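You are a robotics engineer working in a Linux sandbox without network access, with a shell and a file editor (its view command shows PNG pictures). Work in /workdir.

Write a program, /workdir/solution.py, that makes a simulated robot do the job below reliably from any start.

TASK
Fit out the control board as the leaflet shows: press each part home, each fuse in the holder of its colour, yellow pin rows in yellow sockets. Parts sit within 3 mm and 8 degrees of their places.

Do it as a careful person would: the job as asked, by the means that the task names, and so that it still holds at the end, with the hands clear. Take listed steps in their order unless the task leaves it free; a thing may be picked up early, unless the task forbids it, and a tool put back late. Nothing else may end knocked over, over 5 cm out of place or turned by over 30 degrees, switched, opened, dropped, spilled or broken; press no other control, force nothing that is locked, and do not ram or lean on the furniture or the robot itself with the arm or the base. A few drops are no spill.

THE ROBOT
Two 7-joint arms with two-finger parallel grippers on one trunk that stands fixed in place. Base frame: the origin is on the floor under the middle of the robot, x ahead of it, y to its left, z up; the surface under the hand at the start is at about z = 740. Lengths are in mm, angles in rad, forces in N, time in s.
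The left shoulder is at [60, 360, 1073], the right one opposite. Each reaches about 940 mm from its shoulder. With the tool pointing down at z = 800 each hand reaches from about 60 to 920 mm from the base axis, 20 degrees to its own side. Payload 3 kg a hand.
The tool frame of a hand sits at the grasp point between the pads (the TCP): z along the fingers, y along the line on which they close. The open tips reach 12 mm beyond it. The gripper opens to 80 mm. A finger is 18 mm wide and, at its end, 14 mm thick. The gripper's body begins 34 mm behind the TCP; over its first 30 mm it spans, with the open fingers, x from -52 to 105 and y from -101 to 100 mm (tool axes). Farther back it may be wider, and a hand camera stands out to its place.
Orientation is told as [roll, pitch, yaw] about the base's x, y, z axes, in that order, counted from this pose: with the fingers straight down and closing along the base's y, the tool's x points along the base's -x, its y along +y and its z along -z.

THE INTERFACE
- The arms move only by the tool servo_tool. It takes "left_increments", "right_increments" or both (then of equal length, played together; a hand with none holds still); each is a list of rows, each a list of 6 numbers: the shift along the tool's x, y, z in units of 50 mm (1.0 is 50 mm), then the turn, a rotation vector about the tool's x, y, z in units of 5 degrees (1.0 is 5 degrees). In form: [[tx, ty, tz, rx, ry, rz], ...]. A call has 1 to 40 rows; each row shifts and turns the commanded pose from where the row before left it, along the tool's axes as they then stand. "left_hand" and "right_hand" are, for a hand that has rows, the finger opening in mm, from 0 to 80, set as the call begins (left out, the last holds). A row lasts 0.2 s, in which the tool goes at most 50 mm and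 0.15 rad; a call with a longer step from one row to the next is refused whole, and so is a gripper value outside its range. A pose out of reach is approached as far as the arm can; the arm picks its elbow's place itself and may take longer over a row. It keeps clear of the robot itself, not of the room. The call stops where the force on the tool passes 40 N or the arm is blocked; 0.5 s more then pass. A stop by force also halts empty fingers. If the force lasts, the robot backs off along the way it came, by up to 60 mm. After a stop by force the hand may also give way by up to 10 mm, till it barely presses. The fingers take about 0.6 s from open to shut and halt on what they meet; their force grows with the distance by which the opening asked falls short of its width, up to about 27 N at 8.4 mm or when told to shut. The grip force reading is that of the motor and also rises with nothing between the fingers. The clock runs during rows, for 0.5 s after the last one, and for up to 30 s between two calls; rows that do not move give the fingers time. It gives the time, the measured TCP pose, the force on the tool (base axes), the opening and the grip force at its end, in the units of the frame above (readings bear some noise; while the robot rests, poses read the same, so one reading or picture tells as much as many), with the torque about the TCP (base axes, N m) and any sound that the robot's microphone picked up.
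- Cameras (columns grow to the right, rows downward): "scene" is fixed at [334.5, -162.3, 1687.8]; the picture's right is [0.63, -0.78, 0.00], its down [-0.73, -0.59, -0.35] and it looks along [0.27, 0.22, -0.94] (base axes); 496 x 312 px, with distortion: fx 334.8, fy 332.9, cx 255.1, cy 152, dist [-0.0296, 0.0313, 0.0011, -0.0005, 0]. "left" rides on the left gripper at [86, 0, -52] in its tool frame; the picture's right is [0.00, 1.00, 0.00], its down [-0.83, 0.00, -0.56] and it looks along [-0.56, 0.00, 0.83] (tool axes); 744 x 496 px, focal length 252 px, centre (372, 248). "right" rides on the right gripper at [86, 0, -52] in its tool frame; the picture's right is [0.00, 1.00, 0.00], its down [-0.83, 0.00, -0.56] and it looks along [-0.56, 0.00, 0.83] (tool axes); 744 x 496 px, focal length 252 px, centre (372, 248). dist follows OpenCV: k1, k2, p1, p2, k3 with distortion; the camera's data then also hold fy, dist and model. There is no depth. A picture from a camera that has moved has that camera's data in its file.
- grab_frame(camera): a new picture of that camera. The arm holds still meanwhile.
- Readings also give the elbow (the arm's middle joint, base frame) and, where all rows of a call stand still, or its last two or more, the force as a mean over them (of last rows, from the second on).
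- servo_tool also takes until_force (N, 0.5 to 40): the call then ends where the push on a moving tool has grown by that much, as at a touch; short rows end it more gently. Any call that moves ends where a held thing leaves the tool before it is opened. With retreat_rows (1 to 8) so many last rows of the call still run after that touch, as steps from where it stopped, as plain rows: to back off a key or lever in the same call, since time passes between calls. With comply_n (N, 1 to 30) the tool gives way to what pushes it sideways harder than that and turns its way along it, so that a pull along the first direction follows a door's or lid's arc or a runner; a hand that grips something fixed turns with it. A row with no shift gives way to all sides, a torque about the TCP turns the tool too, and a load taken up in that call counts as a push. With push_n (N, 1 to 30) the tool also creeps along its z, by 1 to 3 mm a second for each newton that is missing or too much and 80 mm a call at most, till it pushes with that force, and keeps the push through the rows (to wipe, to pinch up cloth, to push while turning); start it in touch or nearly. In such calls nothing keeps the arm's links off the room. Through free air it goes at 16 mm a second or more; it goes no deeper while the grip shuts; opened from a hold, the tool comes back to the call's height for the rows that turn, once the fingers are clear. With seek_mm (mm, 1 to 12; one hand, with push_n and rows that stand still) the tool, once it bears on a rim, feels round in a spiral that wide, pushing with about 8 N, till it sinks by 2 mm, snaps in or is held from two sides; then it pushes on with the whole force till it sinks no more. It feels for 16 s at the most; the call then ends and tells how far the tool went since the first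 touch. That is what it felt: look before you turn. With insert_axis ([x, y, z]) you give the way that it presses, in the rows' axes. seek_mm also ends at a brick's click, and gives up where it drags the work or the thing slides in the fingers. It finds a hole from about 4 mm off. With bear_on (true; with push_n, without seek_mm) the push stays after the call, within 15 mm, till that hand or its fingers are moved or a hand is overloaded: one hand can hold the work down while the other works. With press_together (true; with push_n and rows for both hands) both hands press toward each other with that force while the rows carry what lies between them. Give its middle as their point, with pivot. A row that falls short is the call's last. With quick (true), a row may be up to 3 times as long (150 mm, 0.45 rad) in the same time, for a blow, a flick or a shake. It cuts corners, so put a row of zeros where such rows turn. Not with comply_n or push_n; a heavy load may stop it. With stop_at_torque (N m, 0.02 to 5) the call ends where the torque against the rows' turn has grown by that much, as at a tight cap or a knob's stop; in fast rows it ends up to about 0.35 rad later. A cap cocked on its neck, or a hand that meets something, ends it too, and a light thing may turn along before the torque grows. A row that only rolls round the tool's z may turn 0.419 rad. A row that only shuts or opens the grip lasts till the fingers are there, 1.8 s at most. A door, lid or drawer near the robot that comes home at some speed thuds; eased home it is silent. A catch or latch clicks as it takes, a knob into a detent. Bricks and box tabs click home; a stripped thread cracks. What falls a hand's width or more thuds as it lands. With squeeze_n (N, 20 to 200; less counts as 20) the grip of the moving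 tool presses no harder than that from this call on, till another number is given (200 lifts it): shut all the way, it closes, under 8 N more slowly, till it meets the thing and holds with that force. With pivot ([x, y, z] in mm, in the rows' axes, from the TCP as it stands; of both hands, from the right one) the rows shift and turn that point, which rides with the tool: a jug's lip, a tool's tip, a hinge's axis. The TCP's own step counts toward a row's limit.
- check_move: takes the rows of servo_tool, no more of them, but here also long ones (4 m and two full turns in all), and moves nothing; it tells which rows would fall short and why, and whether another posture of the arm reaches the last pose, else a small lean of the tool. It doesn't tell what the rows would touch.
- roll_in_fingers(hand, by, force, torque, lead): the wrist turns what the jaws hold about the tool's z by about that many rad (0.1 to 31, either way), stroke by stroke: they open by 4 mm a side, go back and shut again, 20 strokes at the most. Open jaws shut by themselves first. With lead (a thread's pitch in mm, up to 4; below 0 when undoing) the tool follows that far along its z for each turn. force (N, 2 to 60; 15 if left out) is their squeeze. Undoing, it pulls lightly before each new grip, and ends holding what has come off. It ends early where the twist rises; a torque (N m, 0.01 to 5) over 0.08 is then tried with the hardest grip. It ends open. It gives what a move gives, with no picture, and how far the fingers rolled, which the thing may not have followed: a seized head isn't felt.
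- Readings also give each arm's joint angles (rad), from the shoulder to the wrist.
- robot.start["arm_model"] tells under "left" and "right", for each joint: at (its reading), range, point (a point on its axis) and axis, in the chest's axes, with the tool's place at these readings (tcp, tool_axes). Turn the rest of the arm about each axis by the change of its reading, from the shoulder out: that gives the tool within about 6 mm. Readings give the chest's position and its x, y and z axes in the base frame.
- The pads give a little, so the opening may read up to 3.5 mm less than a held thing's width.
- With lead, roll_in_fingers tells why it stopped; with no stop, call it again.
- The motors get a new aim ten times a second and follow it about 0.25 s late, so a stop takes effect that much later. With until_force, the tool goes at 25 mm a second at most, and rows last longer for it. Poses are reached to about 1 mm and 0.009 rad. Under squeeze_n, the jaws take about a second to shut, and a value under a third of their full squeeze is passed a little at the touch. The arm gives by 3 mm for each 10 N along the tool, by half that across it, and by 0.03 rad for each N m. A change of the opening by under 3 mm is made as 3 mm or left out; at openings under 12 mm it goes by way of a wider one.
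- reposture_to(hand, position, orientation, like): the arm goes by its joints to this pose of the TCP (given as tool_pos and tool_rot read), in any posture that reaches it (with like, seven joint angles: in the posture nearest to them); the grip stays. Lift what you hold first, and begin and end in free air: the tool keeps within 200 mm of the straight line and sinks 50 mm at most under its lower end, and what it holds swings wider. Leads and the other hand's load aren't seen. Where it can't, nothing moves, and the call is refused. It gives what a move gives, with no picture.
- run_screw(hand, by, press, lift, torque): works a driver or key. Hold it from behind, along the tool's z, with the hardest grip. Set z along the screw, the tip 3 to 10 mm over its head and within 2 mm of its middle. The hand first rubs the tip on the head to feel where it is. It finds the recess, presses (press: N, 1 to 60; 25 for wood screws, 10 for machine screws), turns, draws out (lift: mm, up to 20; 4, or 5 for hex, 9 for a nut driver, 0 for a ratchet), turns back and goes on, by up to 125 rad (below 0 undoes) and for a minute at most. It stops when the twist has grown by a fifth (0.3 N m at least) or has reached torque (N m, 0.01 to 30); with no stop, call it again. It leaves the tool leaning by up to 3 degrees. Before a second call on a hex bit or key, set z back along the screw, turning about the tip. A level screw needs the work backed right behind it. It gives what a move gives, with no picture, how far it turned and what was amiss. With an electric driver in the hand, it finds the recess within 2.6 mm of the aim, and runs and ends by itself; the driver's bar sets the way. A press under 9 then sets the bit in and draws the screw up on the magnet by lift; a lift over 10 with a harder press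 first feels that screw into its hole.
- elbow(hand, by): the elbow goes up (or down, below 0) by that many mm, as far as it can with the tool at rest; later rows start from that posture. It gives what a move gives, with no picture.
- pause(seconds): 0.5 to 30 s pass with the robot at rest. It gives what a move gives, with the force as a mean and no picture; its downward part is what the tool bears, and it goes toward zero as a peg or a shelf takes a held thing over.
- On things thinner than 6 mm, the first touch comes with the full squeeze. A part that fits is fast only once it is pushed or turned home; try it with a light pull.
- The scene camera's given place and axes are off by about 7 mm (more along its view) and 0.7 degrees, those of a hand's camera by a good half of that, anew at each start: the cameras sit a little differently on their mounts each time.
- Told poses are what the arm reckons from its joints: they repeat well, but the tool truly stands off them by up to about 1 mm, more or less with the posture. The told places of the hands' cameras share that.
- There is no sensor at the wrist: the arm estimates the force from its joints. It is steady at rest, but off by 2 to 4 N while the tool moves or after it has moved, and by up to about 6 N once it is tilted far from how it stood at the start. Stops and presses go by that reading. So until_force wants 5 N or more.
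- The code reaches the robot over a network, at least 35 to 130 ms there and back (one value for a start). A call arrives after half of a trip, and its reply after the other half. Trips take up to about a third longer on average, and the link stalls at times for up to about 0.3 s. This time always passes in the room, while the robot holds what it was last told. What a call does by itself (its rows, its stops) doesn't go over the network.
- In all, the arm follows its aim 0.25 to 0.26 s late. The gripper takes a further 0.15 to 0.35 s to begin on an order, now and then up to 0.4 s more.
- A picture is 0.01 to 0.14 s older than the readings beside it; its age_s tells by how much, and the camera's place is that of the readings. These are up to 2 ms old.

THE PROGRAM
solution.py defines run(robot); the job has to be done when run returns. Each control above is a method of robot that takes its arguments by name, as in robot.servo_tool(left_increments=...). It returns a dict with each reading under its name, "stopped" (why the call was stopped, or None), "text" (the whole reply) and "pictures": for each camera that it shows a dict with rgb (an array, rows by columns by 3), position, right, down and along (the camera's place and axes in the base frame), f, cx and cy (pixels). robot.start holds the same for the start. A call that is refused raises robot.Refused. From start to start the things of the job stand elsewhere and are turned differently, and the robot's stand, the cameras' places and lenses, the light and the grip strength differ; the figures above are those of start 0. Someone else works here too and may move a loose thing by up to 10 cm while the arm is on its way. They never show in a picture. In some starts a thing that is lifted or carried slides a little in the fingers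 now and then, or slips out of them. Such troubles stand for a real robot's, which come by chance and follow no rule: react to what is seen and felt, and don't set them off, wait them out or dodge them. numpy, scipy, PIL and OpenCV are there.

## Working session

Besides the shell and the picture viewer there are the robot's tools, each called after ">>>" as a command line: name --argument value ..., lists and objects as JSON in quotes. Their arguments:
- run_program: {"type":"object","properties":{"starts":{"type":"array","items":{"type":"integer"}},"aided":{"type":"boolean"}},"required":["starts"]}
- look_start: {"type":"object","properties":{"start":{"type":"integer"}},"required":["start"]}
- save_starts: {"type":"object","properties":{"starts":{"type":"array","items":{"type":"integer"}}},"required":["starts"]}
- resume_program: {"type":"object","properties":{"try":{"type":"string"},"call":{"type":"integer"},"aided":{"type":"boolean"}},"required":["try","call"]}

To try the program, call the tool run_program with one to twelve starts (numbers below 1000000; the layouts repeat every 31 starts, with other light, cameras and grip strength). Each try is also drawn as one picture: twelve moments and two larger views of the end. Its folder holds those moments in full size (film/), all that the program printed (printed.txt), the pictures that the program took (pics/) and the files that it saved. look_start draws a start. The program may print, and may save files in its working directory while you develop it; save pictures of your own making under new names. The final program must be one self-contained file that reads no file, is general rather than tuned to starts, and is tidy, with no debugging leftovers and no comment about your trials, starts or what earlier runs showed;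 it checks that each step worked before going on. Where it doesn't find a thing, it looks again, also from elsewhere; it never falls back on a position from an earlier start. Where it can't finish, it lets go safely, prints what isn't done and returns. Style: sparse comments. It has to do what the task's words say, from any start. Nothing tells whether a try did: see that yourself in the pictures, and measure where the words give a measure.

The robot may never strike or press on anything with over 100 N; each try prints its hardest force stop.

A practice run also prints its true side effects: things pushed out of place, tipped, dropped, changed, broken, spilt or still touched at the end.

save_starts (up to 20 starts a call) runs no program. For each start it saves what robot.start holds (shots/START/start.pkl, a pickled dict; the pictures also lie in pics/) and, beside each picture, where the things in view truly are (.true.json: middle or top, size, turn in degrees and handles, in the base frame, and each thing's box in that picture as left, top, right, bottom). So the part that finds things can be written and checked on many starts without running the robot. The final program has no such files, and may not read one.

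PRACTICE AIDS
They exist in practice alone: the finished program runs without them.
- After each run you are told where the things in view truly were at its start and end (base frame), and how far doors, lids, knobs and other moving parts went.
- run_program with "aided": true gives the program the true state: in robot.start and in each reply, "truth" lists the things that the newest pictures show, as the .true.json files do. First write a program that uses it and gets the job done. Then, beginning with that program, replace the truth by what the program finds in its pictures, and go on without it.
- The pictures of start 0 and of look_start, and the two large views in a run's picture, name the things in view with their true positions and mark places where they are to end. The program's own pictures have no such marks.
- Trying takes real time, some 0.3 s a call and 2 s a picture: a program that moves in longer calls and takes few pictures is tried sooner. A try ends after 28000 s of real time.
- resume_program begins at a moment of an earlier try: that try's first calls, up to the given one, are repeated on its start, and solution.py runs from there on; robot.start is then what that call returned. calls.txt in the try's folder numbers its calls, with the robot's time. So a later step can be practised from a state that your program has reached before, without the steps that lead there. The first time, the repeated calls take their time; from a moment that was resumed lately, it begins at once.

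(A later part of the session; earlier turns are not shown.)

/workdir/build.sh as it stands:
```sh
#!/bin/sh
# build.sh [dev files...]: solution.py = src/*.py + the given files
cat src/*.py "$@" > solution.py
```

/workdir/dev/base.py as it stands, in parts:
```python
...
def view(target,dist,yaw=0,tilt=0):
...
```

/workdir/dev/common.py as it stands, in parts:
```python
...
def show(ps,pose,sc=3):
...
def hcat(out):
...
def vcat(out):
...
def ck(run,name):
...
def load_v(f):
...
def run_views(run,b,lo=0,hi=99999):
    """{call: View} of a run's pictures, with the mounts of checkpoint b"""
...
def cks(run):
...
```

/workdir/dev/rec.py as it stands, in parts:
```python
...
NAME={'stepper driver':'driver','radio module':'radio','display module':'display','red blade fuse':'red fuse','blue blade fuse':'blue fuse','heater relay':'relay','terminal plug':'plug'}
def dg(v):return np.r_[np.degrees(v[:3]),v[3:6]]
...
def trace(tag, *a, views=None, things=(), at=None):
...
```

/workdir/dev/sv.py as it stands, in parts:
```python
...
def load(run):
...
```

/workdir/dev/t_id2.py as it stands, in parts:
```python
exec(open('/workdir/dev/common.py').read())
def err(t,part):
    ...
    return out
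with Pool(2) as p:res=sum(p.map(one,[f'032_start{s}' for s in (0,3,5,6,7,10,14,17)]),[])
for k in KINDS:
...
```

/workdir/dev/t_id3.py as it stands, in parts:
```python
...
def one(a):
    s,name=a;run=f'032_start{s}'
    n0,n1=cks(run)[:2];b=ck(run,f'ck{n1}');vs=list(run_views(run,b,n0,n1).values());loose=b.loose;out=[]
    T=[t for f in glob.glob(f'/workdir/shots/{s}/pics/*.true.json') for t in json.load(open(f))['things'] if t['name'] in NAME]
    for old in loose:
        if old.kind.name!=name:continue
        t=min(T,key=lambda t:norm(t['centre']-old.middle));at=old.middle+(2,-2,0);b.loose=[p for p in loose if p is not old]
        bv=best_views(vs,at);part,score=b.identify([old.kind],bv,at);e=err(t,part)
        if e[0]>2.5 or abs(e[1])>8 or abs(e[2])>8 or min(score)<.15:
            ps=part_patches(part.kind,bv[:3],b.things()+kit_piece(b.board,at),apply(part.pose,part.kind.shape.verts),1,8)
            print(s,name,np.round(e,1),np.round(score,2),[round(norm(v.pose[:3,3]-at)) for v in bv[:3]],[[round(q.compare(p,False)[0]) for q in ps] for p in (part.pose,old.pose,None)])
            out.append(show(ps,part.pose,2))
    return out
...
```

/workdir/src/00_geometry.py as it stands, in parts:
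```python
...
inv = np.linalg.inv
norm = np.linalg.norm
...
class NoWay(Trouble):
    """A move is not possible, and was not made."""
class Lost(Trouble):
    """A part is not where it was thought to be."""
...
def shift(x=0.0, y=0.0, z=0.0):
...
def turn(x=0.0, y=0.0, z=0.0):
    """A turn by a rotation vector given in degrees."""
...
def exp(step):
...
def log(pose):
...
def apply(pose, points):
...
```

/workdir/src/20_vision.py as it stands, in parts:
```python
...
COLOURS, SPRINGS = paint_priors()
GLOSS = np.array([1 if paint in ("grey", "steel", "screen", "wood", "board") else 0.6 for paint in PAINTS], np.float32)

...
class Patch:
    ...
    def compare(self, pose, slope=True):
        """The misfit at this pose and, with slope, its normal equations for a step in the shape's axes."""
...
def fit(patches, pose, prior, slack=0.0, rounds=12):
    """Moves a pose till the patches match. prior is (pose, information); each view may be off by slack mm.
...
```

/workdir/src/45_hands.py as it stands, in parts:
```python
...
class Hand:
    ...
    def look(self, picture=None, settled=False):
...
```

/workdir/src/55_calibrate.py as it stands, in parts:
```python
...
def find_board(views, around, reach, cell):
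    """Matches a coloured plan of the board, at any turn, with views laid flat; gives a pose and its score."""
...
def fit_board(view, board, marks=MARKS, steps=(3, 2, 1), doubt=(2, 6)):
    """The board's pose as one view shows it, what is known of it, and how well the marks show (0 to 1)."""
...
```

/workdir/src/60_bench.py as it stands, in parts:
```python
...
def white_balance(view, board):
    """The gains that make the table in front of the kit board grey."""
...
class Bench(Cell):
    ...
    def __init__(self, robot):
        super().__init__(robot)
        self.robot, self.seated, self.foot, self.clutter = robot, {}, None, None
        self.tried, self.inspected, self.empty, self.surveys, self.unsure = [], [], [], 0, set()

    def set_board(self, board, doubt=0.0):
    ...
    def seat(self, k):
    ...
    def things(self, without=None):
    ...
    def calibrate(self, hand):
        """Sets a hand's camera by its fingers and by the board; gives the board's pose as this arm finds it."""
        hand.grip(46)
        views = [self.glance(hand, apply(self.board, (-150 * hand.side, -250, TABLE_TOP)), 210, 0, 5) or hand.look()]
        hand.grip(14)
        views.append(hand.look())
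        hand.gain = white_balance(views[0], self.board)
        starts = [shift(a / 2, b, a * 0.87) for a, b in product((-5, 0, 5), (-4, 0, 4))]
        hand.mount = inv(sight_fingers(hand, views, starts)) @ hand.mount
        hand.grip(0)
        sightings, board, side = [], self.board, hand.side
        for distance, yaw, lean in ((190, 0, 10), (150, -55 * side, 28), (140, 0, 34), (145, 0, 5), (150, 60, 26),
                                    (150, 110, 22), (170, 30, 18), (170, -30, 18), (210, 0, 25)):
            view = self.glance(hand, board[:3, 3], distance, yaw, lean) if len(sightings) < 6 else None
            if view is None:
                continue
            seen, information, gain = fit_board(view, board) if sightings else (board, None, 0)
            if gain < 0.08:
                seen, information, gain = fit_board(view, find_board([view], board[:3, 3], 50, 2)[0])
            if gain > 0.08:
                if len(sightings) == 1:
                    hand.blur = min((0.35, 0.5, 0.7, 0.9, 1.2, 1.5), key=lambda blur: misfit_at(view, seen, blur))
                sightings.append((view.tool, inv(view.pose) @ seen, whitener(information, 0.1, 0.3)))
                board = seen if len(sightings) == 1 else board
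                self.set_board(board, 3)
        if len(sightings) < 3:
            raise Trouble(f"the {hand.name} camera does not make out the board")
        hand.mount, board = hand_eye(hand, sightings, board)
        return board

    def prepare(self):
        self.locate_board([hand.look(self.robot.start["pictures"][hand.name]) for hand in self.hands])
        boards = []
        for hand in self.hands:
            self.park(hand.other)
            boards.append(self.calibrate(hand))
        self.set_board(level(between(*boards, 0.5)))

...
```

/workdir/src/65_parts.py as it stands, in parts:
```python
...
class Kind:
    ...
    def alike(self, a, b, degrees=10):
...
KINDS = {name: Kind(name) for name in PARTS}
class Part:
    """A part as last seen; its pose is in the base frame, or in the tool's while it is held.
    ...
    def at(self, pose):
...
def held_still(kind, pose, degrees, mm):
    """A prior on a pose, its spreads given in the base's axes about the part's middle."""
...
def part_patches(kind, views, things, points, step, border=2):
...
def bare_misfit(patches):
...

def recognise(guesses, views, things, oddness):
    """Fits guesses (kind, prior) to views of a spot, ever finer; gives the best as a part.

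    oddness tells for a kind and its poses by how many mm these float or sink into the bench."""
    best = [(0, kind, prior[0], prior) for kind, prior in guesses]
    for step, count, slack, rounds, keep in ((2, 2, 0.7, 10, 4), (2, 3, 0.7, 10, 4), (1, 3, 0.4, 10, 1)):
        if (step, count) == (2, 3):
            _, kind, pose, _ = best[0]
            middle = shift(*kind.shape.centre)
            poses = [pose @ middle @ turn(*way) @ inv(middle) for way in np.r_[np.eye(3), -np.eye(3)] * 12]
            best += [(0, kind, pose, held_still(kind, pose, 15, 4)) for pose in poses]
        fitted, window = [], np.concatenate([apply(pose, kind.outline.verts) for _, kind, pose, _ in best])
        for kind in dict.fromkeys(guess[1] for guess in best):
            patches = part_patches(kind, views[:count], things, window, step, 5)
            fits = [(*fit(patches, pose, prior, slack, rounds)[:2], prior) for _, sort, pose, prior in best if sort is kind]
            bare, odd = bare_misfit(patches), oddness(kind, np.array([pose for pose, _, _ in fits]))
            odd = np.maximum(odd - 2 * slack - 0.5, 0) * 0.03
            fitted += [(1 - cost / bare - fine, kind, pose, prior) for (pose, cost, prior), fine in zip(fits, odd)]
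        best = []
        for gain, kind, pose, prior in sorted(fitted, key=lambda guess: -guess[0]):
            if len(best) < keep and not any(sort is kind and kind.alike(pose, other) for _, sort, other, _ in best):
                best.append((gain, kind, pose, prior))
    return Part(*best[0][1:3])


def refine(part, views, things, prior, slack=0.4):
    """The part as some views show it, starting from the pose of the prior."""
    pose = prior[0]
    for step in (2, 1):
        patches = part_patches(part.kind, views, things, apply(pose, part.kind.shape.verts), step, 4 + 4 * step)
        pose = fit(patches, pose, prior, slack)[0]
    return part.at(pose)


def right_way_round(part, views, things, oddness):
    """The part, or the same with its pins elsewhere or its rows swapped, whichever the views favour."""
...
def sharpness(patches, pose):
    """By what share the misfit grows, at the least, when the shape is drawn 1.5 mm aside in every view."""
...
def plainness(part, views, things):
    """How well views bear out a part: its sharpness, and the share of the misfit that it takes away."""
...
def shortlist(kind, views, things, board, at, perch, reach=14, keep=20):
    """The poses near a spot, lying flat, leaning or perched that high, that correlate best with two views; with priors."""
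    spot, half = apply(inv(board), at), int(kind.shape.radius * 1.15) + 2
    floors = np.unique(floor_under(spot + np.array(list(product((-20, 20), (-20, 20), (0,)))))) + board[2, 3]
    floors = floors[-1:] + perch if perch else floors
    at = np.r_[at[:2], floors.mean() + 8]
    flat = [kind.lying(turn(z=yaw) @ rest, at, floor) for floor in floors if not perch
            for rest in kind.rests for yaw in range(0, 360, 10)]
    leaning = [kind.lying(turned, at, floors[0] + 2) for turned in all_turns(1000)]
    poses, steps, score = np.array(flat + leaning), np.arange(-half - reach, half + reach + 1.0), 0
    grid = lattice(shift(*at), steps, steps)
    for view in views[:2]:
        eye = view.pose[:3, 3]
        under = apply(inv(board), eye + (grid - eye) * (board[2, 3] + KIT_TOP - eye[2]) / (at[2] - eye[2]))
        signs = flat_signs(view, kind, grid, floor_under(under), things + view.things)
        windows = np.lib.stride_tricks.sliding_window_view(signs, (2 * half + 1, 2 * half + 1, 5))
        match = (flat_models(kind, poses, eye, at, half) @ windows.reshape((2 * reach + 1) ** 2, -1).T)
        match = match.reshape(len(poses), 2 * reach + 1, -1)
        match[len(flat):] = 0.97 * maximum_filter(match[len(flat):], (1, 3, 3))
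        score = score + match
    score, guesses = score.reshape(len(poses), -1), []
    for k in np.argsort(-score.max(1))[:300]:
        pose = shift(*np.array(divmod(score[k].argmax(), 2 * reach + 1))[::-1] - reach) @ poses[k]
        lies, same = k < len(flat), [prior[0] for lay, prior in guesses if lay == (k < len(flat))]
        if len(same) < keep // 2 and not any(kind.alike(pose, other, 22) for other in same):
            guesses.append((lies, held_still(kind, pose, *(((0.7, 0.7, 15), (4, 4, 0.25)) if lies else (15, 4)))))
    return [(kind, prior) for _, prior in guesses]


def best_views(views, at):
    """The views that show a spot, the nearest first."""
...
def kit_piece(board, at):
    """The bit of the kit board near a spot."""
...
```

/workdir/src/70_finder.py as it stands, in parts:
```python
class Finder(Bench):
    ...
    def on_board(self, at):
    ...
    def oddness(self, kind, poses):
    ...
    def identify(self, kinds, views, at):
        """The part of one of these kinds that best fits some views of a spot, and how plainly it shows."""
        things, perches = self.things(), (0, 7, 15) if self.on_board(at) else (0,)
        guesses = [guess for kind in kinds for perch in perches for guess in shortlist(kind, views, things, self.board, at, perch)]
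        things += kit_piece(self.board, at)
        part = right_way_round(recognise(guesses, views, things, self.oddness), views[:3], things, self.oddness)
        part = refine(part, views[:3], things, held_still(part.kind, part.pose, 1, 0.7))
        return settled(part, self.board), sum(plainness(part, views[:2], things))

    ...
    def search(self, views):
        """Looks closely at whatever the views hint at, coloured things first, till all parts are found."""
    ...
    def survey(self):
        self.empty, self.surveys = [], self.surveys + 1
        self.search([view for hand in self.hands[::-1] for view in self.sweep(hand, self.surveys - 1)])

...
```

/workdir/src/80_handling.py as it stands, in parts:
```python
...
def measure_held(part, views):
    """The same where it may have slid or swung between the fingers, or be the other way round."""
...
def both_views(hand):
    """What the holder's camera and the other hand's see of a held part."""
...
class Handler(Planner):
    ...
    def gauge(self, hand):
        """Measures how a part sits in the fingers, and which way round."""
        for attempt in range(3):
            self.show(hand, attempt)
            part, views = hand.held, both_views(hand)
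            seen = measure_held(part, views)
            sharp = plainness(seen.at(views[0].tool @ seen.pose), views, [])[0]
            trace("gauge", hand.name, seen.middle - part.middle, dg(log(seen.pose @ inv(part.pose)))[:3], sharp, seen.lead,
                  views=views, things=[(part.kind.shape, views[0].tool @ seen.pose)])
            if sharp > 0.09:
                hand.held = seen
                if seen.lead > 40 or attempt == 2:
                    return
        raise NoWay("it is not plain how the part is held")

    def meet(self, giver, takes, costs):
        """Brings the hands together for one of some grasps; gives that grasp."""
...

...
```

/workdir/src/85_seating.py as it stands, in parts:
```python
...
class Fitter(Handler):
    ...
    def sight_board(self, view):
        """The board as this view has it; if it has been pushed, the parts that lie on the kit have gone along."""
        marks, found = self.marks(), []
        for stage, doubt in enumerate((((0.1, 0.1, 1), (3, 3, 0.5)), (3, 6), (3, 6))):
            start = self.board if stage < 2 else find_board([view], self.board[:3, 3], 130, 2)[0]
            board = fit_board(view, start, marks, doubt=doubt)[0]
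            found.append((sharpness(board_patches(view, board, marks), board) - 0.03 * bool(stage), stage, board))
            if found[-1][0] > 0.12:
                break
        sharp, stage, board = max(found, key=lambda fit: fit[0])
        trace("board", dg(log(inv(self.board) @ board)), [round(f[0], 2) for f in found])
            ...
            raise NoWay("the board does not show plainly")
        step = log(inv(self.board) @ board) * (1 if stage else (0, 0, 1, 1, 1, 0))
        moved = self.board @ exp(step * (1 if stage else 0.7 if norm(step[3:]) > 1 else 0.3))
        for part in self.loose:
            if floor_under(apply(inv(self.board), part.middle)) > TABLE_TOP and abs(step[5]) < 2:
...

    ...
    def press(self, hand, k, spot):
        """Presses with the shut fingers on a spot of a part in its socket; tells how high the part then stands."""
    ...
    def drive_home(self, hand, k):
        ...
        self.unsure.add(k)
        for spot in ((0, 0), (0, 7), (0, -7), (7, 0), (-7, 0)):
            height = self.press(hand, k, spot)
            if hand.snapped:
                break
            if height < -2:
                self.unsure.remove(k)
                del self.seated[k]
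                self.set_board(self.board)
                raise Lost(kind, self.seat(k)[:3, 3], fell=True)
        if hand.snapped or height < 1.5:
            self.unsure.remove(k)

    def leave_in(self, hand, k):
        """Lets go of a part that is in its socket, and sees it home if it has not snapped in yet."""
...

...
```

```bash
cd /workdir && cat > dev/ed.py <<'E'
def sub(f,a,b,n=1):
    f='/workdir/src/'+f;t=open(f).read();assert t.count(a)>=1,(f,a);assert n==0 or t.count(a)==n,(f,a,t.count(a));open(f,'w').write(t.replace(a,b))
def cut(f,a,b,new):
    f='/workdir/src/'+f;t=open(f).read();i=t.index(a);j=t.index(b,i) if b else len(t);open(f,'w').write(t[:i]+new+t[j:])
E
python3 - <<'E'
exec(open('/workdir/dev/ed.py').read())
sub('85_seating.py','''        step = log(inv(self.board) @ board) * (1 if stage else (0, 0, 1, 1, 1, 0))
        moved = self.board @ exp(step * (1 if stage else 0.7 if norm(step[3:]) > 1 else 0.3))
''','''        step = log(inv(self.board) @ board)
        moved = self.board @ exp(step * (0, 0, 1, 1, 1, 0) * np.interp(norm(step[3:5]), (0.7, 1.3, 6), (0.3, 0.7, 1)))
''')
sub('85_seating.py','- 0.03 * bool(stage), stage, board))','- 0.03 * bool(stage), board))')
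sub('85_seating.py','sharp, stage, board = max','sharp, board = max')
cut('85_seating.py','        for spot in ((0, 0), (0, 7)','    def leave_in','''        for spot in ((0, 0), (0, 7), (0, -7), (7, 0), (-7, 0)):
            height = self.press(hand, k, spot)
            if hand.snapped or height < 1.2:
                self.unsure.remove(k)
                break
        if height < -2 and not hand.snapped:
            del self.seated[k]
            self.set_board(self.board)
            raise Lost(kind, self.seat(k)[:3, 3], fell=True)

''')
sub('70_finder.py','''        self.empty, self.surveys = [], self.surveys + 1
''','''        """Looks over the whole bench; what may have been mistaken for a missing part is looked at afresh."""
        missing = self.missing()
        self.loose = [part for part in self.loose if all(kind is part.kind or kind.hue != part.kind.hue for kind in missing)]
        self.empty, self.surveys = [], self.surveys + 1
''')
sub('60_bench.py','[hand.look(self.robot.start["pictures"][hand.name]) for hand in self.hands]','[hand.look() for hand in self.hands]')
sub('60_bench.py','hand.gain = white_balance(views[0], self.board)','hand.gain = hand.gain * white_balance(views[0], self.board)')
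sub('60_bench.py','self.robot, self.seated, self.foot, self.clutter = robot, {}, None, None','self.seated, self.foot, self.clutter = {}, None, None')
E
cat > dev/t_board.py <<'E'
exec(open('/workdir/dev/common.py').read())
def one(s):
    run=f'032_start{s}';ns=cks(run);out=[]
    for f in sorted(glob.glob(f'/workdir/runs/{run}/v*_check.pkl'))[:16]:
        n=int(f.split('/v')[-1][:4]);b=ck(run,f'ck{max(k for k in ns if k<n)}');vs,kind,pose,t,a=load_v(f);vs[0].things.append((kind.shape,pose))
        rec=[];globals()['trace']=lambda tag,*a,**k:rec.append(a)
        try:b.sight_board(vs[0])
        except NoWay:pass
        out.append(f'{n}:{rec[0][1]}'+(str(rec[0][0].round(1)) if len(rec[0][1])>1 else ''))
    return s,out
with Pool(2) as p:
    for s,o in p.map(one,(0,3,5,6,7,10,14,17),1):print(s,*[x.replace('np.float64','').replace('np.float32','') for x in o])
E
export OMP_NUM_THREADS=1; time python3 dev/t_board.py; time python3 dev/t_id2.py
```

```text
0 241:[0.36] 286:[0.34] 347:[0.37] 395:[0.28] 439:[0.25] 615:[0.05, 0.02, 0.04][ 0.1 -0.2 -0.5 -2.8 -2.1  2.6] 676:[-0.01, 0.17][-0.5  2.8  0.9  4.3  0.1  6.8] 1685:[0.51] 1756:[0.27] 1778:[0.25] 1789:[0.26] 1814:[0.23] 1839:[0.24] 1903:[0.25] 1933:[0.33] 2124:[0.45]
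3 232:[0.42] 282:[0.33] 348:[0.42] 416:[0.69] 443:[0.55] 592:[0.5] 640:[0.49] 1735:[-0.02, -0.02, 0.24][  0.3  -3.   -2.1   1.1 -11.    5.3] 1787:[-0.03, -0.03, -0.04][ 1.2  2.4  1.4 -2.6  1.8 -2.7] 1841:[-0.01, -0.05, -0.06][ 0.  -0.   0.1 -0.1  0.2 -0.9] 1900:[-0.0, -0.04, -0.05][-0.  -0.   0.4  0.8 -0.3 -0.4] 1958:[0.0, -0.02, -0.03][-0.  -0.   0.4  0.2 -0.1 -0.4] 2021:[0.01, -0.04, -0.04][-0.  -0.   0.   0.2  0.  -0.3] 2094:[0.29] 2152:[0.29] 2206:[0.27]
5 245:[0.58] 289:[0.46] 336:[0.38] 384:[0.4] 429:[0.25] 475:[0.44] 521:[0.82] 571:[0.42] 591:[0.42] 616:[0.43] 640:[0.45] 664:[0.45] 724:[0.49] 755:[0.48] 801:[0.57] 876:[0.56]
6 230:[0.47] 303:[0.37] 1422:[0.54] 1448:[0.31]
7 238:[0.32] 368:[0.37] 439:[0.75] 491:[0.41] 562:[0.78] 614:[0.78] 638:[0.76] 660:[0.73] 682:[0.65] 702:[0.69] 761:[0.8] 864:[0.43] 926:[0.53] 979:[0.68] 1033:[0.71]
10 251:[0.4] 300:[0.39] 345:[0.53] 478:[0.27] 947:[0.66] 992:[0.64] 1075:[0.41] 1121:[0.53] 1297:[0.87]
14 264:[0.44] 347:[0.31] 392:[0.37] 441:[0.59] 584:[0.72] 606:[0.37] 1114:[-0.02, -0.1, -0.11][ 0.1 -0.3  1.   1.8 -0.6  3.8] 1392:[0.48] 1424:[0.23] 1508:[-0.01, -0.01, 0.47][-0.  -2.7 -0.2  0.6 -0.4  4.4] 1553:[0.25] 1657:[0.44]
17 213:[0.41] 260:[0.47] 304:[0.38] 2183:[0.27] 2524:[0.38] 2547:[0.37] 2572:[0.41] 2596:[0.43] 2616:[0.4] 3406:[0.7]
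real	1m10.074s
user	2m8.451s
sys	0m0.530s
Traceback (most recent call last):
  File "/workdir/dev/t_id2.py", line 20, in <module>
    a=np.array([[r[3][0],r[5],*r[6]] for r in res if r[1]==k and not r[2]]);print(k,len(a),np.median(a,0),a.min(0))
                ^^^^^^^^^^^^^^^^^^^^
TypeError: Value after * must be an iterable, not numpy.float64

real	5m48.757s
user	10m51.559s
sys	0m29.399s
```

```bash
cd /workdir && python3 - <<'E'
exec(open('/workdir/dev/ed.py').read())
sub('85_seating.py','''        for stage, doubt in enumerate((((0.1, 0.1, 1), (3, 3, 0.5)), (3, 6), (3, 6))):
            start = self.board if stage < 2 else find_board([view], self.board[:3, 3], 130, 2)[0]
            board = fit_board(view, start, marks, doubt=doubt)[0]
''','''        for stage, rise in enumerate((0, 0, 5, 0, 5)):
            start = self.board if stage < 3 else find_board([view], self.board[:3, 3], 130, 2)[0]
            board = fit_board(view, start @ shift(z=rise), marks, doubt=(3, 6) if stage else ((0.1, 0.1, 1), (3, 3, 0.5)))[0]
''')
E
sed -i 's/r\[5\],\*r\[6\]\]/r[5],r[6]]/' dev/t_id2.py
export OMP_NUM_THREADS=1; (python3 dev/t_id2.py > v/id2.txt 2>&1 &) ; ls runs/032_start10/ck*; ./mk.sh 2 032_start10 $(python3 -c "
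import glob;print(sorted(int(f.split('/ck')[-1][:-4]) for f in glob.glob('runs/032_start10/ck*'))[1])") 2>&1; cat mk.sh
```

```text
runs/032_start10/ck1081.pkl
runs/032_start10/ck1127.pkl
runs/032_start10/ck1305.pkl
runs/032_start10/ck1315.pkl
runs/032_start10/ck213.pkl
runs/032_start10/ck259.pkl
runs/032_start10/ck306.pkl
runs/032_start10/ck355.pkl
runs/032_start10/ck425.pkl
runs/032_start10/ck488.pkl
runs/032_start10/ck64.pkl
runs/032_start10/ck811.pkl
runs/032_start10/ck953.pkl
runs/032_start10/ck999.pkl
ls: cannot access '/workdir/runs/032_start10_*': No such file or directory
STOP=2
CK='/ck213.pkl'
#!/bin/sh
# mk.sh STOP [RUN CALL]: dev build that does the seats below STOP, perhaps from a checkpoint
./build.sh dev/rec.py dev/main.py
echo "STOP=$1" >> solution.py
if [ -n "$2" ]; then echo "CK='$(ls -d /workdir/runs/$2_*)/ck$3.pkl'" >> solution.py; else echo "CK=None" >> solution.py; fi
python3 -m py_compile solution.py && tail -2 solution.py
```

```bash
cd /workdir && sed -i 's/runs\/$2_\*/runs\/$2*/' mk.sh && ./mk.sh 2 032_start10 213
```

```text
STOP=2
CK='/workdir/runs/032_start10/ck213.pkl'
```

>>> resume_program --try "032_start10" --call 213 --aided true

```text
start 10: the program ran to its end; ended at 553 s after 114 calls; force stops 0; side effects: none; picture: runs/034_start10/film.png
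truly, at the start (base frame, mm): stepper driver middle [757.0, 279.0, 761.0], turned 140.0 degrees; stepper driver middle [664.0, 260.0, 761.0], turned -23.0 degrees; stepper driver middle [667.0, 317.0, 761.0], turned 41.0 degrees; stepper driver middle [753.0, 88.0, 761.0], turned 93.0 degrees; radio module middle [796.0, 184.0, 747.0], turned 74.0 degrees; display module middle [706.0, 365.0, 747.0], turned -84.0 degrees; red blade fuse middle [737.0, -55.0, 756.0], turned 149.0 degrees; blue blade fuse middle [690.0, -165.0, 756.0], turned -179.0 degrees; heater relay middle [490.0, -27.0, 748.0], turned -86.0 degrees; terminal plug middle [529.0, -158.0, 751.0], turned -70.0 degrees; terminal plug middle [596.0, -241.0, 746.0], turned -70.0 degrees; terminal plug middle [599.0, -148.0, 760.0], turned -111.0 degrees; teal t-shirt middle [642.0, -433.0, 784.0], its own corners (two of the hem, then the upper outer ends) [[651.0, -527.0, 743.0], [623.0, -423.0, 742.0], [771.0, -514.0, 752.0], [583.0, -502.0, 741.0]], the middle of its top edge [675.0, -323.0, 745.0], 12% lying open; control board middle [655.0, 60.0, 765.0], turned -90.0 degrees; control kit board middle [655.0, 60.0, 753.0], turned -90.0 degrees
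truly, at the end (base frame, mm): stepper driver middle [687.0, 119.0, 779.0], turned -90.0 degrees; stepper driver middle [664.0, 260.0, 761.0], turned -23.0 degrees; stepper driver middle [667.0, 317.0, 761.0], turned 41.0 degrees; stepper driver middle [687.0, 90.0, 779.0], turned -90.0 degrees; radio module middle [796.0, 184.0, 747.0], turned 74.0 degrees; display module middle [706.0, 365.0, 747.0], turned -84.0 degrees; red blade fuse middle [737.0, -55.0, 756.0], turned 149.0 degrees; blue blade fuse middle [690.0, -166.0, 756.0], turned -179.0 degrees; heater relay middle [490.0, -27.0, 748.0], turned -86.0 degrees; terminal plug middle [529.0, -158.0, 751.0], turned -70.0 degrees; terminal plug middle [596.0, -241.0, 746.0], turned -70.0 degrees; terminal plug middle [599.0, -148.0, 760.0], turned -111.0 degrees; teal t-shirt middle [642.0, -433.0, 784.0], its own corners (two of the hem, then the upper outer ends) [[651.0, -527.0, 743.0], [623.0, -423.0, 742.0], [771.0, -514.0, 752.0], [583.0, -502.0, 741.0]], the middle of its top edge [675.0, -323.0, 745.0], 12% lying open; control board middle [655.0, 60.0, 765.0], turned -90.0 degrees; control kit board middle [655.0, 60.0, 753.0], turned -90.0 degrees
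undone [2, 3, 4, 5, 6, 7, 8, 9, 10, 11]
```

```bash
cd /workdir && cut -c1-190 runs/034_start10/trace.txt; cat v/id2.txt; cat > paths.py <<'E'
import sys,re,glob,numpy as np
for d in sorted(glob.glob(f'/workdir/runs/{sys.argv[1]}*')):
    calls=re.split(r'^## ',open(d+'/log.txt').read(),flags=re.M)[1:];out=[]
    for c in calls:
        head=c.split('\n')[0]
        if 'reposture' in head:
            h='left' if "'left" in head else 'right';w=float(re.search(h+r'_gripper_width: (.*)',c)[1]);g=float(re.search(h+r'_grasp_force: (.*)',c)[1])
            if g>15 and w>2:out.append(head.split()[0]+h[0]+str(np.round(eval(re.search(h+r'_tool_pos: (.*)',c)[1])-np.array([0,0,740])).astype(int).tolist()).replace(' ',''))
    print(d[-7:],*out[:int(sys.argv[2])])
E
python3 paths.py 034 60
```

```text
213 route 0 driver 16.4 left [756. 280. 762.] 105.15 True
218 hover [ 0.35 -0.69 -0.09] 2.1 True | true [ 0.2 -0.3 -0.4] -0.6
220 down [-0.12 -0.2   0.06 -0.01 -0.02  2.32] 2.5 [-2.1 -0.2  3.5]
221 grip 20.0 20.32
230 gauge left [-0.59  0.97  0.63] [-1.28  1.52 -2.14] -0.03 1000.0 | true [ 0.1 -0.7 -0.2] -2.1
236 gauge left [-0.11  0.95  0.41] [-0.67  1.61 -1.57] -0.02 1000.0 | true [-0.2 -1.  -0.6] -1.6
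242 gauge left [-3.27  0.13  1.03] [-0.22  0.65  0.54] 0.33 1000.0 | true [ 0.2  0.5 -0.5] -0.4
250 spot [ 0.02 -0.13 -0.14] grasp [ 3.88 -0.   19.35] [-0.26 -0.   -0.97] 13.86 5.0 7.57 | true [ 0.6 -0.5 -0.3] -0.4
253 taken [-0.14 -0.01  0.07  0.   -0.21 -0.26] 13.0 [ 0.  -1.6  4.4] [-0.6  0.2  4.2]
260 gauge right [-0.19  0.02  0.58] [ 0.86 -1.63 -0.08] 0.85 1000.0 | true [-1.4  0.3  0.7] 0.4
267 check [-0.16  0.06 -0.02] [-0.29  0.62 -0.75] -0.97 [ 3.85  0.26 20.23] | true [-1.6 -0.1 -0.1] 0.4
267 board [ 0.32  0.05 -0.15 -0.16  0.39  0.02] [0.4]
267 seat
271 push (0, 0) [ 0.27 -0.06  8.53] [0.17 0.72 4.33] [-0.17  0.07 -1.02] [ 3.1  2.1 27.4] True 13.0
== 0 driver True False [([0.7, -0.4, 0.1], -90.0, 0)] ck 273
real 137
274 route 1 driver 14.66 left [752.  88. 762.] 105.15 True
279 hover [ 0.03 -0.22 -0.14] 2.07 True | true [ 0.4 -0.7 -0.2] -0.5
281 down [ 0.1  -0.03  0.16  0.26  0.2   2.09] 2.5 [0.9 0.3 4.4]
282 grip 20.0 20.32
292 gauge left [0.01 0.49 0.22] [-0.15 -1.55 -1.06] 0.2 1000.0 | true [ 0.5 -0.7 -0.5] -0.5
301 spot [-0.49 -0.27 -0.11] grasp [ 0.    0.   21.86] [ 0. -0. -1.] 13.86 5.0 7.25 | true [ 0.2 -0.5  0.3] 0.3
304 taken [ 0.12  0.01  0.23  0.01 -0.25  0.04] 13.0 [ 0.  -2.8  2.4] [ 1.  -2.   1.4]
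312 gauge right [-0.59  0.26  0.31] [-0.49 -0.11 -0.15] 0.69 1000.0 | true [-1.   0.4  0.9] 0.8
319 check [-0.07 -0.07  0.04] [ 0.    0.71 -0.13] -1.0 [ 0.57  0.11 22.12] | true [-1.9 -0.4 -0.2] 0.1
319 board [ 0.17 -0.05 -0.02  0.06  0.01 -0.29] [0.4]
319 seat
323 push (0, 0) [-0.07 -0.25  8.82] [-0.27  0.44  4.62] [-0.09  0.03 -0.67] [ 2.9  2.2 27.4] True 13.2
== 1 driver True False [([0.5, -1.4, 0.1], -90.0, 0)] ck 325
real 96
driver 30 [   0.7  1000.      1.42] [   0.2  1000.      0.82]
radio 7 [   1.1  1000.      1.72] [   0.6  1000.      0.46]
red fuse 8 [   0.95 1000.      1.77] [  0.7  422.     1.02]
blue fuse 8 [  0.8  925.     1.85] [  0.6  227.     1.26]
relay 7 [   1.   1000.      1.29] [  0.4  434.     0.96]
display 8 [  0.6  716.5    2.24] [  0.2  146.     1.31]
plug 23 [   0.8  1000.      1.71] [  0.2  318.     0.78]
0 none relay True 0.31
3 blue fuse True [5.2 6.5 7.5] [ 1.6 -0.6 -1. ] 463 0.39
3 blue fuse True [  8.1 -60.2  87.4] [ 1.3 -0.1 -0.3] 1000 0.26
3 none relay True -0.23
5 none plug True 0.34
5 none plug True 0.0
6 none relay True -0.22
7 none plug True 0.1
7 none plug True -1.22
7 radio True [60.6  0.  30. ] [61.   0.  30.1] 1000 0.1
7 relay True [  0.4   0.  -87.1] [   0.4    0.  -107.9] 1000 1.78
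10 none plug True -250.87
14 none plug True -0.37
17 plug True [ 0.9  2.3 20. ] [ 1.   0.  24.9] 1000 2.28
17 none relay True -1.31
start10 223l[681,223,79] 224l[580,167,87] 225l[517,122,124] 226l[436,70,101] 232l[436,-50,102] 237l[418,-19,111] 238l[424,70,102] 244l[473,35,86] 245l[520,0,70] 256r[424,-70,102] 262r[449,2,109] 263r[496,73,130] 264r[597,105,114] 265r[686,117,90] 284l[715,154,74] 285l[668,216,82] 286l[583,164,67] 287l[504,114,75] 288l[436,71,102] 294l[487,53,101] 295l[491,-2,75] 296l[490,-80,70] 307r[465,-96,82] 308r[424,-71,103] 314r[447,3,104] 315r[484,59,118] 316r[589,86,102] 317r[687,91,91]
```

```bash
cd /workdir && export OMP_NUM_THREADS=1 && cat > /tmp/g.py <<'E'
exec(open('/workdir/dev/common.py').read())
out=[]
for n in (230,236,242,292):
    vs,kind,pose,t,a=load_v(f'/workdir/runs/034_start10/v{n:04d}_gauge.pkl')
    ps=part_patches(kind,vs,[],apply(pose,kind.shape.verts),1,8)
    for p in ps:
        own=fit([p],pose,held_still(kind,pose,0.5,1.5),0,8)[0]
        print(n,round(p.compare(pose,False)[0]),round(p.compare(own,False)[0]),round(p.compare(None,False)[0]),(apply(own-pose,kind.shape.centre)@p.view.pose[:3,:3]).round(1),round(sharpness([p],pose),2),round(sharpness([p],own),2))
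    out.append(show(ps,pose,2))
cv2.imwrite('/workdir/v/a.png',hcat(out))
E
python3 /tmp/g.py
```

```text
230 7418 7418 4728 [0. 0. 0.] -0.15 -0.15
230 5648 5610 7641 [-0.1  0.3 -0.9] 0.12 0.14
236 6996 6941 4736 [-0.   0.4  0.6] -0.16 -0.17
236 7678 7678 9824 [0. 0. 0.] 0.11 0.11
242 5014 4999 4384 [0.  0.4 0.6] 0.16 0.17
242 5395 5378 10069 [ 0.   0.3 -0.5] 0.22 0.22
292 6193 5999 4704 [-0.1  0.8  0.9] 0.23 0.21
292 6712 6588 8880 [-0.4  0.5 -1.1] 0.11 0.12
```

View /workdir/v/a.png

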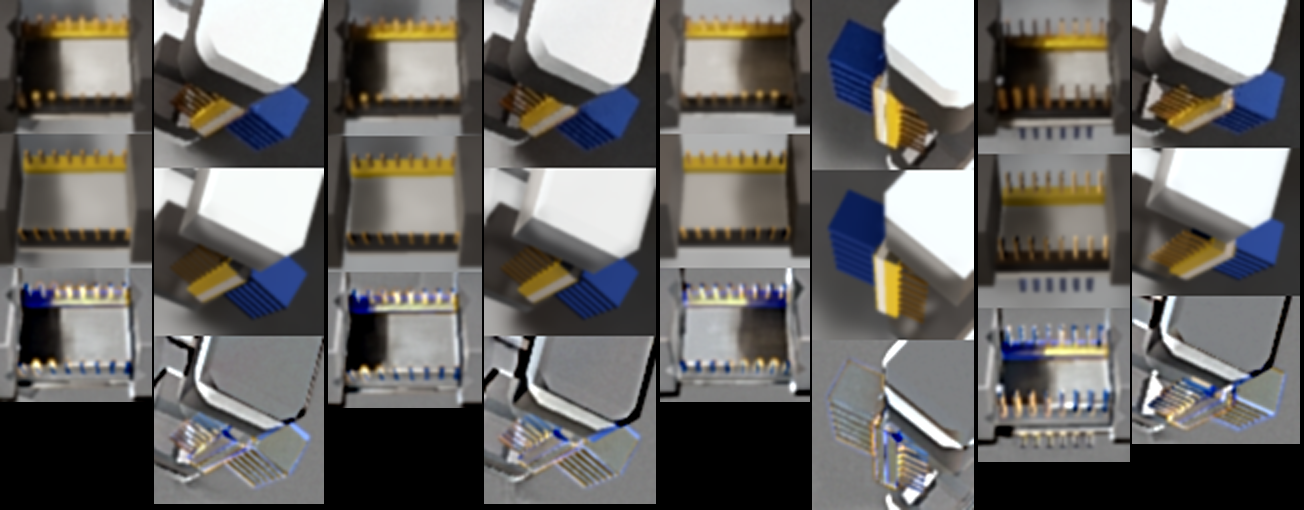

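```bash
cd /workdir && export OMP_NUM_THREADS=1 && python3 - <<'E'
exec(open('/workdir/dev/ed.py').read())
cut('80_handling.py','''        for attempt in range(3):
            self.show''','    def meet(','''        last = None
        for attempt in range(3):
            self.show(hand, attempt)
            part, views = hand.held, both_views(hand)
            seen = measure_held(part, views)
            sharp = max(plainness(seen.at(views[0].tool @ seen.pose), [view], [])[0] for view in views)
            trace("gauge", hand.name, seen.middle - part.middle, dg(log(seen.pose @ inv(part.pose)))[:3], sharp, seen.lead,
                  views=views, things=[(part.kind.shape, views[0].tool @ seen.pose)])
            if sharp > 0.11 or last and sharp > 0.03 and part.kind.alike(seen.pose, last.pose, 3):
                hand.held = seen
                if seen.lead > 40 or attempt == 2:
                    return
            last = seen
        raise NoWay("it is not plain how the part is held")

''')
E
sed -i 's/or min(score)<.15/or score<.5/; s/b.identify(\[old.kind\],bv,at)/b.identify([k for k in KINDS.values() if k.hue==old.kind.hue],bv,at)/; s/out.append(show(ps,part.pose,2))/out+=[show(ps,part.pose,2),show(part_patches(old.kind,bv[:3],b.things()+kit_piece(b.board,at),apply(old.pose,old.kind.shape.verts),1,8),old.pose,2)];print(plainness(old,bv[:2],b.things()+kit_piece(b.board,at)))/' dev/t_id3.py; python3 dev/t_id3.py 3:driver
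```

```text
3 driver [5.2 6.5 7.5] 0.39 [136, 140, 146] [[2135, 2995, 2141], [3240, 3732, 3343], [3384, 4019, 3569]]
(0.1707874799161775, 0.18717957348130077)
3 driver [  8.1 -60.2  87.4] 0.26 [93, 111, 117] [[7666, 4436, 3384], [8930, 5946, 3500], [8940, 6543, 3571]]
(-0.11934733226393834, 0.05896712275957927)
```

View /workdir/v/a.png

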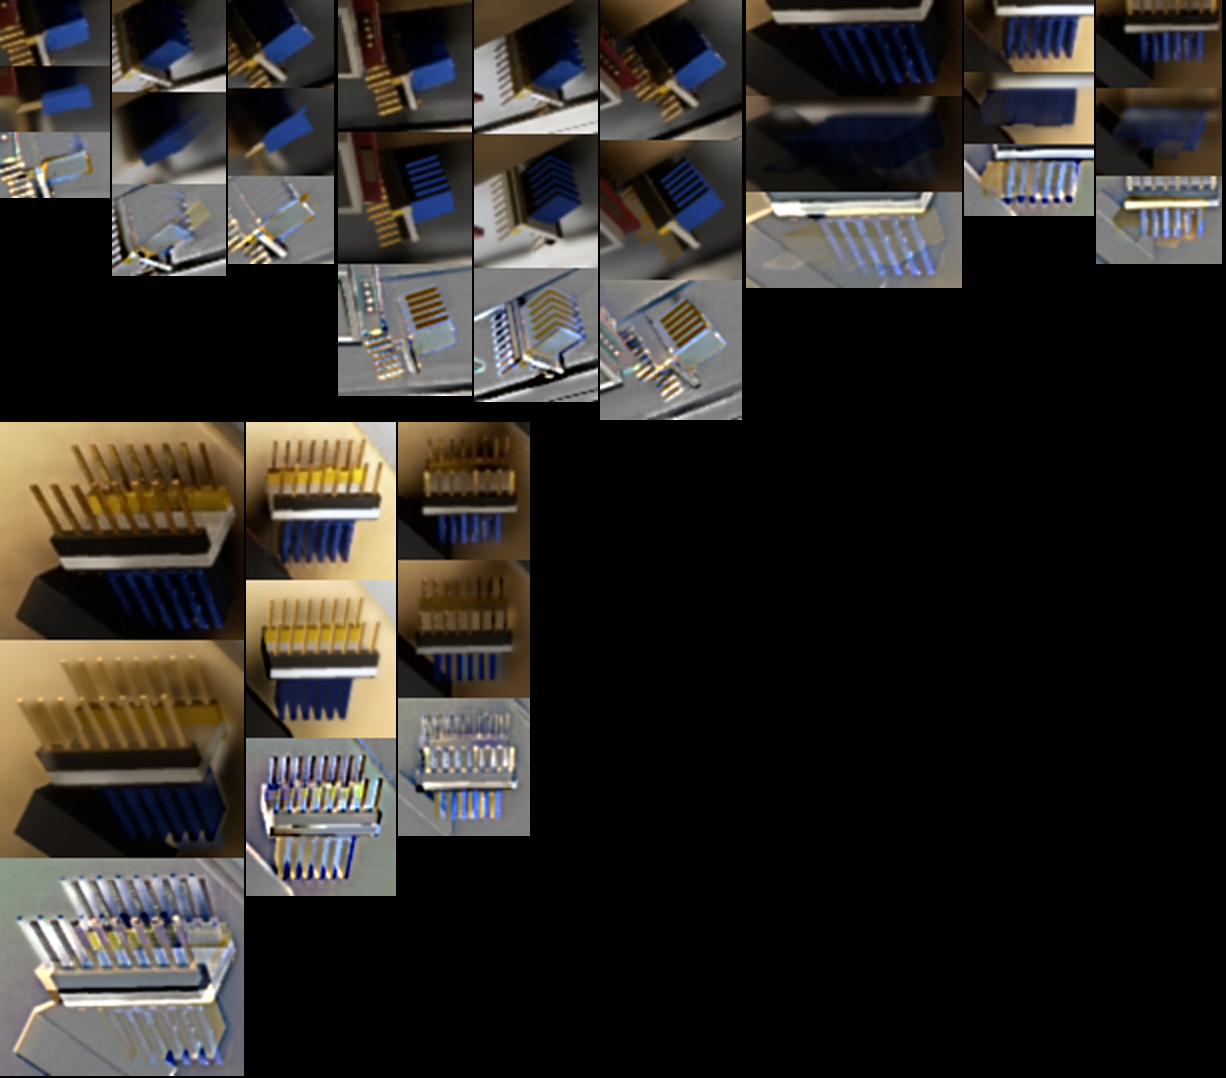

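```bash
cd /workdir && export OMP_NUM_THREADS=1 && python3 - <<'E'
exec(open('/workdir/dev/ed.py').read())
cut('65_parts.py','def recognise(','def refine(','''def recognise(kind, priors, views, things, oddness):
    """Fits guesses at a part's pose to views of a spot, ever finer; gives the best.

    oddness tells for a kind and its poses by how many mm these float or sink into the bench."""
    best, middle = [(prior[0], prior) for prior in priors], shift(*kind.shape.centre)
    for step, count, slack, keep in ((2, 2, 0.7, 4), (2, 3, 0.7, 4), (1, 3, 0.4, 1)):
        if (step, count) == (2, 3):
            poses = [best[0][0] @ middle @ turn(*way) @ inv(middle) for way in np.r_[np.eye(3), -np.eye(3)] * 12]
            best += [(pose, held_still(kind, pose, 15, 4)) for pose in poses]
        window = np.concatenate([apply(pose, kind.outline.verts) for pose, _ in best])
        patches = part_patches(kind, views[:count], things, window, step, 5)
        poses, costs, _ = zip(*(fit(patches, pose, prior, slack, 10) for pose, prior in best))
        odd = np.maximum(oddness(kind, np.array(poses)) - 2 * slack - 0.5, 0)
        kept = []
        for k in np.argsort(np.divide(costs, bare_misfit(patches)) + 0.03 * odd):
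            if len(kept) < keep and not any(kind.alike(poses[k], other) for other, _ in kept):
                kept.append((poses[k], best[k][1]))
        best = kept
    return Part(kind, best[0][0])


def likeliest(parts, views, things):
    """Of parts of different kinds, the one that best explains the same window of some views."""
    window = np.concatenate([apply(part.pose, part.kind.outline.verts) for part in parts])
    return min(parts, key=lambda part: fit(part_patches(part.kind, views, things, window, 1, 5), part.pose,
                                           held_still(part.kind, part.pose, 1, 0.7), 0.4, 4)[1])


''')
sub('65_parts.py','return [(kind, prior) for _, prior in guesses]','return [prior for _, prior in guesses]')
sub('65_parts.py','correlate best with two views; with priors."""','correlate best with two views, as priors."""')
cut('70_finder.py','        things, perches =','        part = refine(','''        known, perches, parts = self.things(), (0, 7, 15) if self.on_board(at) else (0,), []
        things = known + kit_piece(self.board, at)
        for kind in kinds:
            priors = [prior for perch in perches for prior in shortlist(kind, views, known, self.board, at, perch)]
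            parts.append(recognise(kind, priors, views, things, self.oddness))
        part = right_way_round(likeliest(parts, views[:3], things), views[:3], things, self.oddness)
''')
E
time python3 dev/t_id3.py 3:driver "3:blue fuse" 2>&1 | tail -8
```

```text
3 driver [ 4.6  1.2 17.7] 0.36 [136, 140, 146] [[2198, 3066, 2157], [3227, 3883, 3390], [3388, 4113, 3631]]
(0.1707874799161775, 0.18717957348130077)
3 driver [  8.  -59.4  87.7] 0.28 [93, 111, 117] [[7399, 4415, 3400], [8810, 5941, 3506], [8849, 6484, 3573]]
(-0.11934733226393834, 0.05896712275957927)
real	0m33.546s
user	0m40.027s
sys	0m2.320s
```

```bash
cd /workdir && export OMP_NUM_THREADS=1 && cat > /tmp/g.py <<'E'
exec(open('/workdir/dev/t_id2.py').read().split('def one')[0])
run='032_start3';n0,n1=cks(run)[:2];b=ck(run,f'ck{n1}');vs=list(run_views(run,b,n0,n1).values());loose=b.loose;out=[]
T=[t for f in glob.glob(f'/workdir/shots/3/pics/*.true.json') for t in json.load(open(f))['things'] if t['name'] in NAME]
def lk(parts,views,things):
    window = np.concatenate([apply(part.pose, part.kind.outline.verts) for part in parts]);row=[]
    for part in parts:
        ps=part_patches(part.kind, views, things, window, 1, 5);pose,c,_=fit(ps, part.pose,held_still(part.kind, part.pose, 1, 0.7), 0.4, 4)
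        print(part.kind.name,np.round(err(t,part),1),round(c),[round(p.compare(pose,False)[0]) for p in ps],[round(p.compare(None,False)[0]) for p in ps],np.round(plainness(part,views[:2],things),2));row.append(show(ps,pose,2))
    out.append(hcat(row));return parts[0]
likeliest=lk
for old in loose:
    if old.kind.name!='driver':continue
    t=min(T,key=lambda t:norm(t['centre']-old.middle));at=old.middle+(2,-2,0);b.loose=[p for p in loose if p is not old]
    b.identify([KINDS['driver'],KINDS['blue fuse']],best_views(vs,at),at)
cv2.imwrite('/workdir/v/a.png',cv2.resize(hcat([vcat(out[:2]),vcat(out[2:])]),None,fx=.8,fy=.8,interpolation=cv2.INTER_AREA))
E
python3 /tmp/g.py
```

```text
driver [ 1.2 -1.9 -1. ] 11740 [3861, 4375, 4145] [4991, 5133, 4941] [0.19 0.2 ]
blue fuse [ 4.6  1.1 17.6] 11325 [3789, 4113, 3521] [4991, 5133, 4941] [0.05 0.3 ]
driver [0.5 0.6 3.9] 10072 [5811, 4038, 2900] [8556, 5976, 4234] [0.72 0.39]
blue fuse [  7.8  16.8 -55.3] 15327 [7358, 4776, 3341] [8556, 5976, 4234] [0.03 0.26]
driver [ 2.  -0.7 -1.3] 20008 [13261, 5794, 3777] [11517, 6324, 4008] [-0.24 -0.01]
blue fuse [  8.1 -59.4  87.6] 19257 [10971, 5115, 3904] [11517, 6324, 4008] [0.05 0.23]
driver [ 0.5 -1.1  0.3] 7076 [1327, 2678, 3455] [3658, 5927, 6777] [0.78 0.59]
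blue fuse [  5.6 -32.9  89.5] 13271 [3105, 5108, 5269] [3658, 5927, 6777] [0.05 0.2 ]
```

View /workdir/v/a.png

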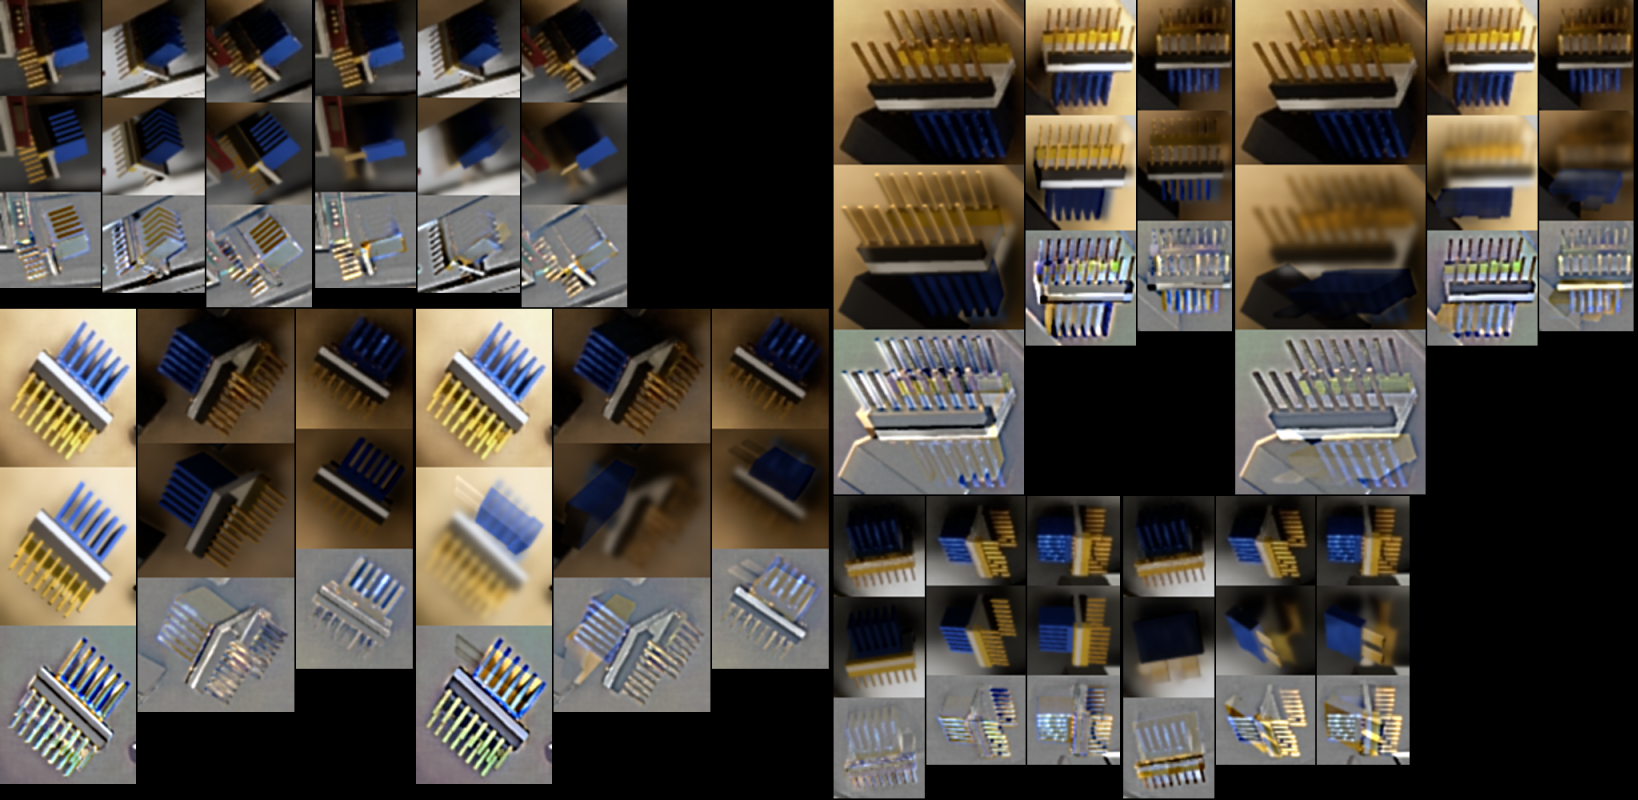

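```bash
cd /workdir && export OMP_NUM_THREADS=1 && python3 - <<'E'
exec(open('/workdir/dev/ed.py').read())
sub('65_parts.py','for way in np.r_[np.eye(3), -np.eye(3)] * 12]','for way in np.r_[np.eye(4, 3), -np.eye(3)] * 12]')
cut('65_parts.py','def likeliest(','def refine(','''def likeliest(parts, views, things):
    """Of parts of different kinds, the one that best explains the same window of some views; in a tie the larger."""
    def misfit(part):
        patches = part_patches(part.kind, views, things, window, 1, 5)
        return fit(patches, part.pose, held_still(part.kind, part.pose, 1, 0.7), 0.4, 4)[1] / part.kind.shape.radius ** 0.5

    window = np.concatenate([apply(part.pose, part.kind.outline.verts) for part in parts])
    return min(parts, key=misfit)


''')
E
python3 /tmp/g.py; ./mk.sh 12
```

```text
driver [ 1.2 -1.9 -1. ] 11740 [3861, 4375, 4145] [4991, 5133, 4941] [0.19 0.2 ]
blue fuse [ 4.6  1.1 17.6] 11325 [3789, 4113, 3521] [4991, 5133, 4941] [0.05 0.3 ]
driver [0.5 0.6 3.9] 10057 [5743, 4036, 2921] [8572, 5976, 4234] [0.72 0.39]
blue fuse [  7.6  17.9 -71.5] 15427 [7398, 4772, 3306] [8572, 5976, 4234] [0.02 0.25]
driver [ 2.  -0.7 -1.4] 20042 [13279, 5812, 3755] [11569, 6335, 4008] [-0.24 -0.  ]
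blue fuse [  8.1 -59.4  87.6] 19305 [11019, 5119, 3904] [11569, 6335, 4008] [0.05 0.23]
driver [ 0.5 -1.6  0. ] 7157 [1276, 2578, 3408] [3658, 5917, 6777] [0.77 0.59]
blue fuse [  5.6 -32.9  89.5] 13247 [3098, 5090, 5271] [3658, 5917, 6777] [0.05 0.2 ]
STOP=12
CK=None
```

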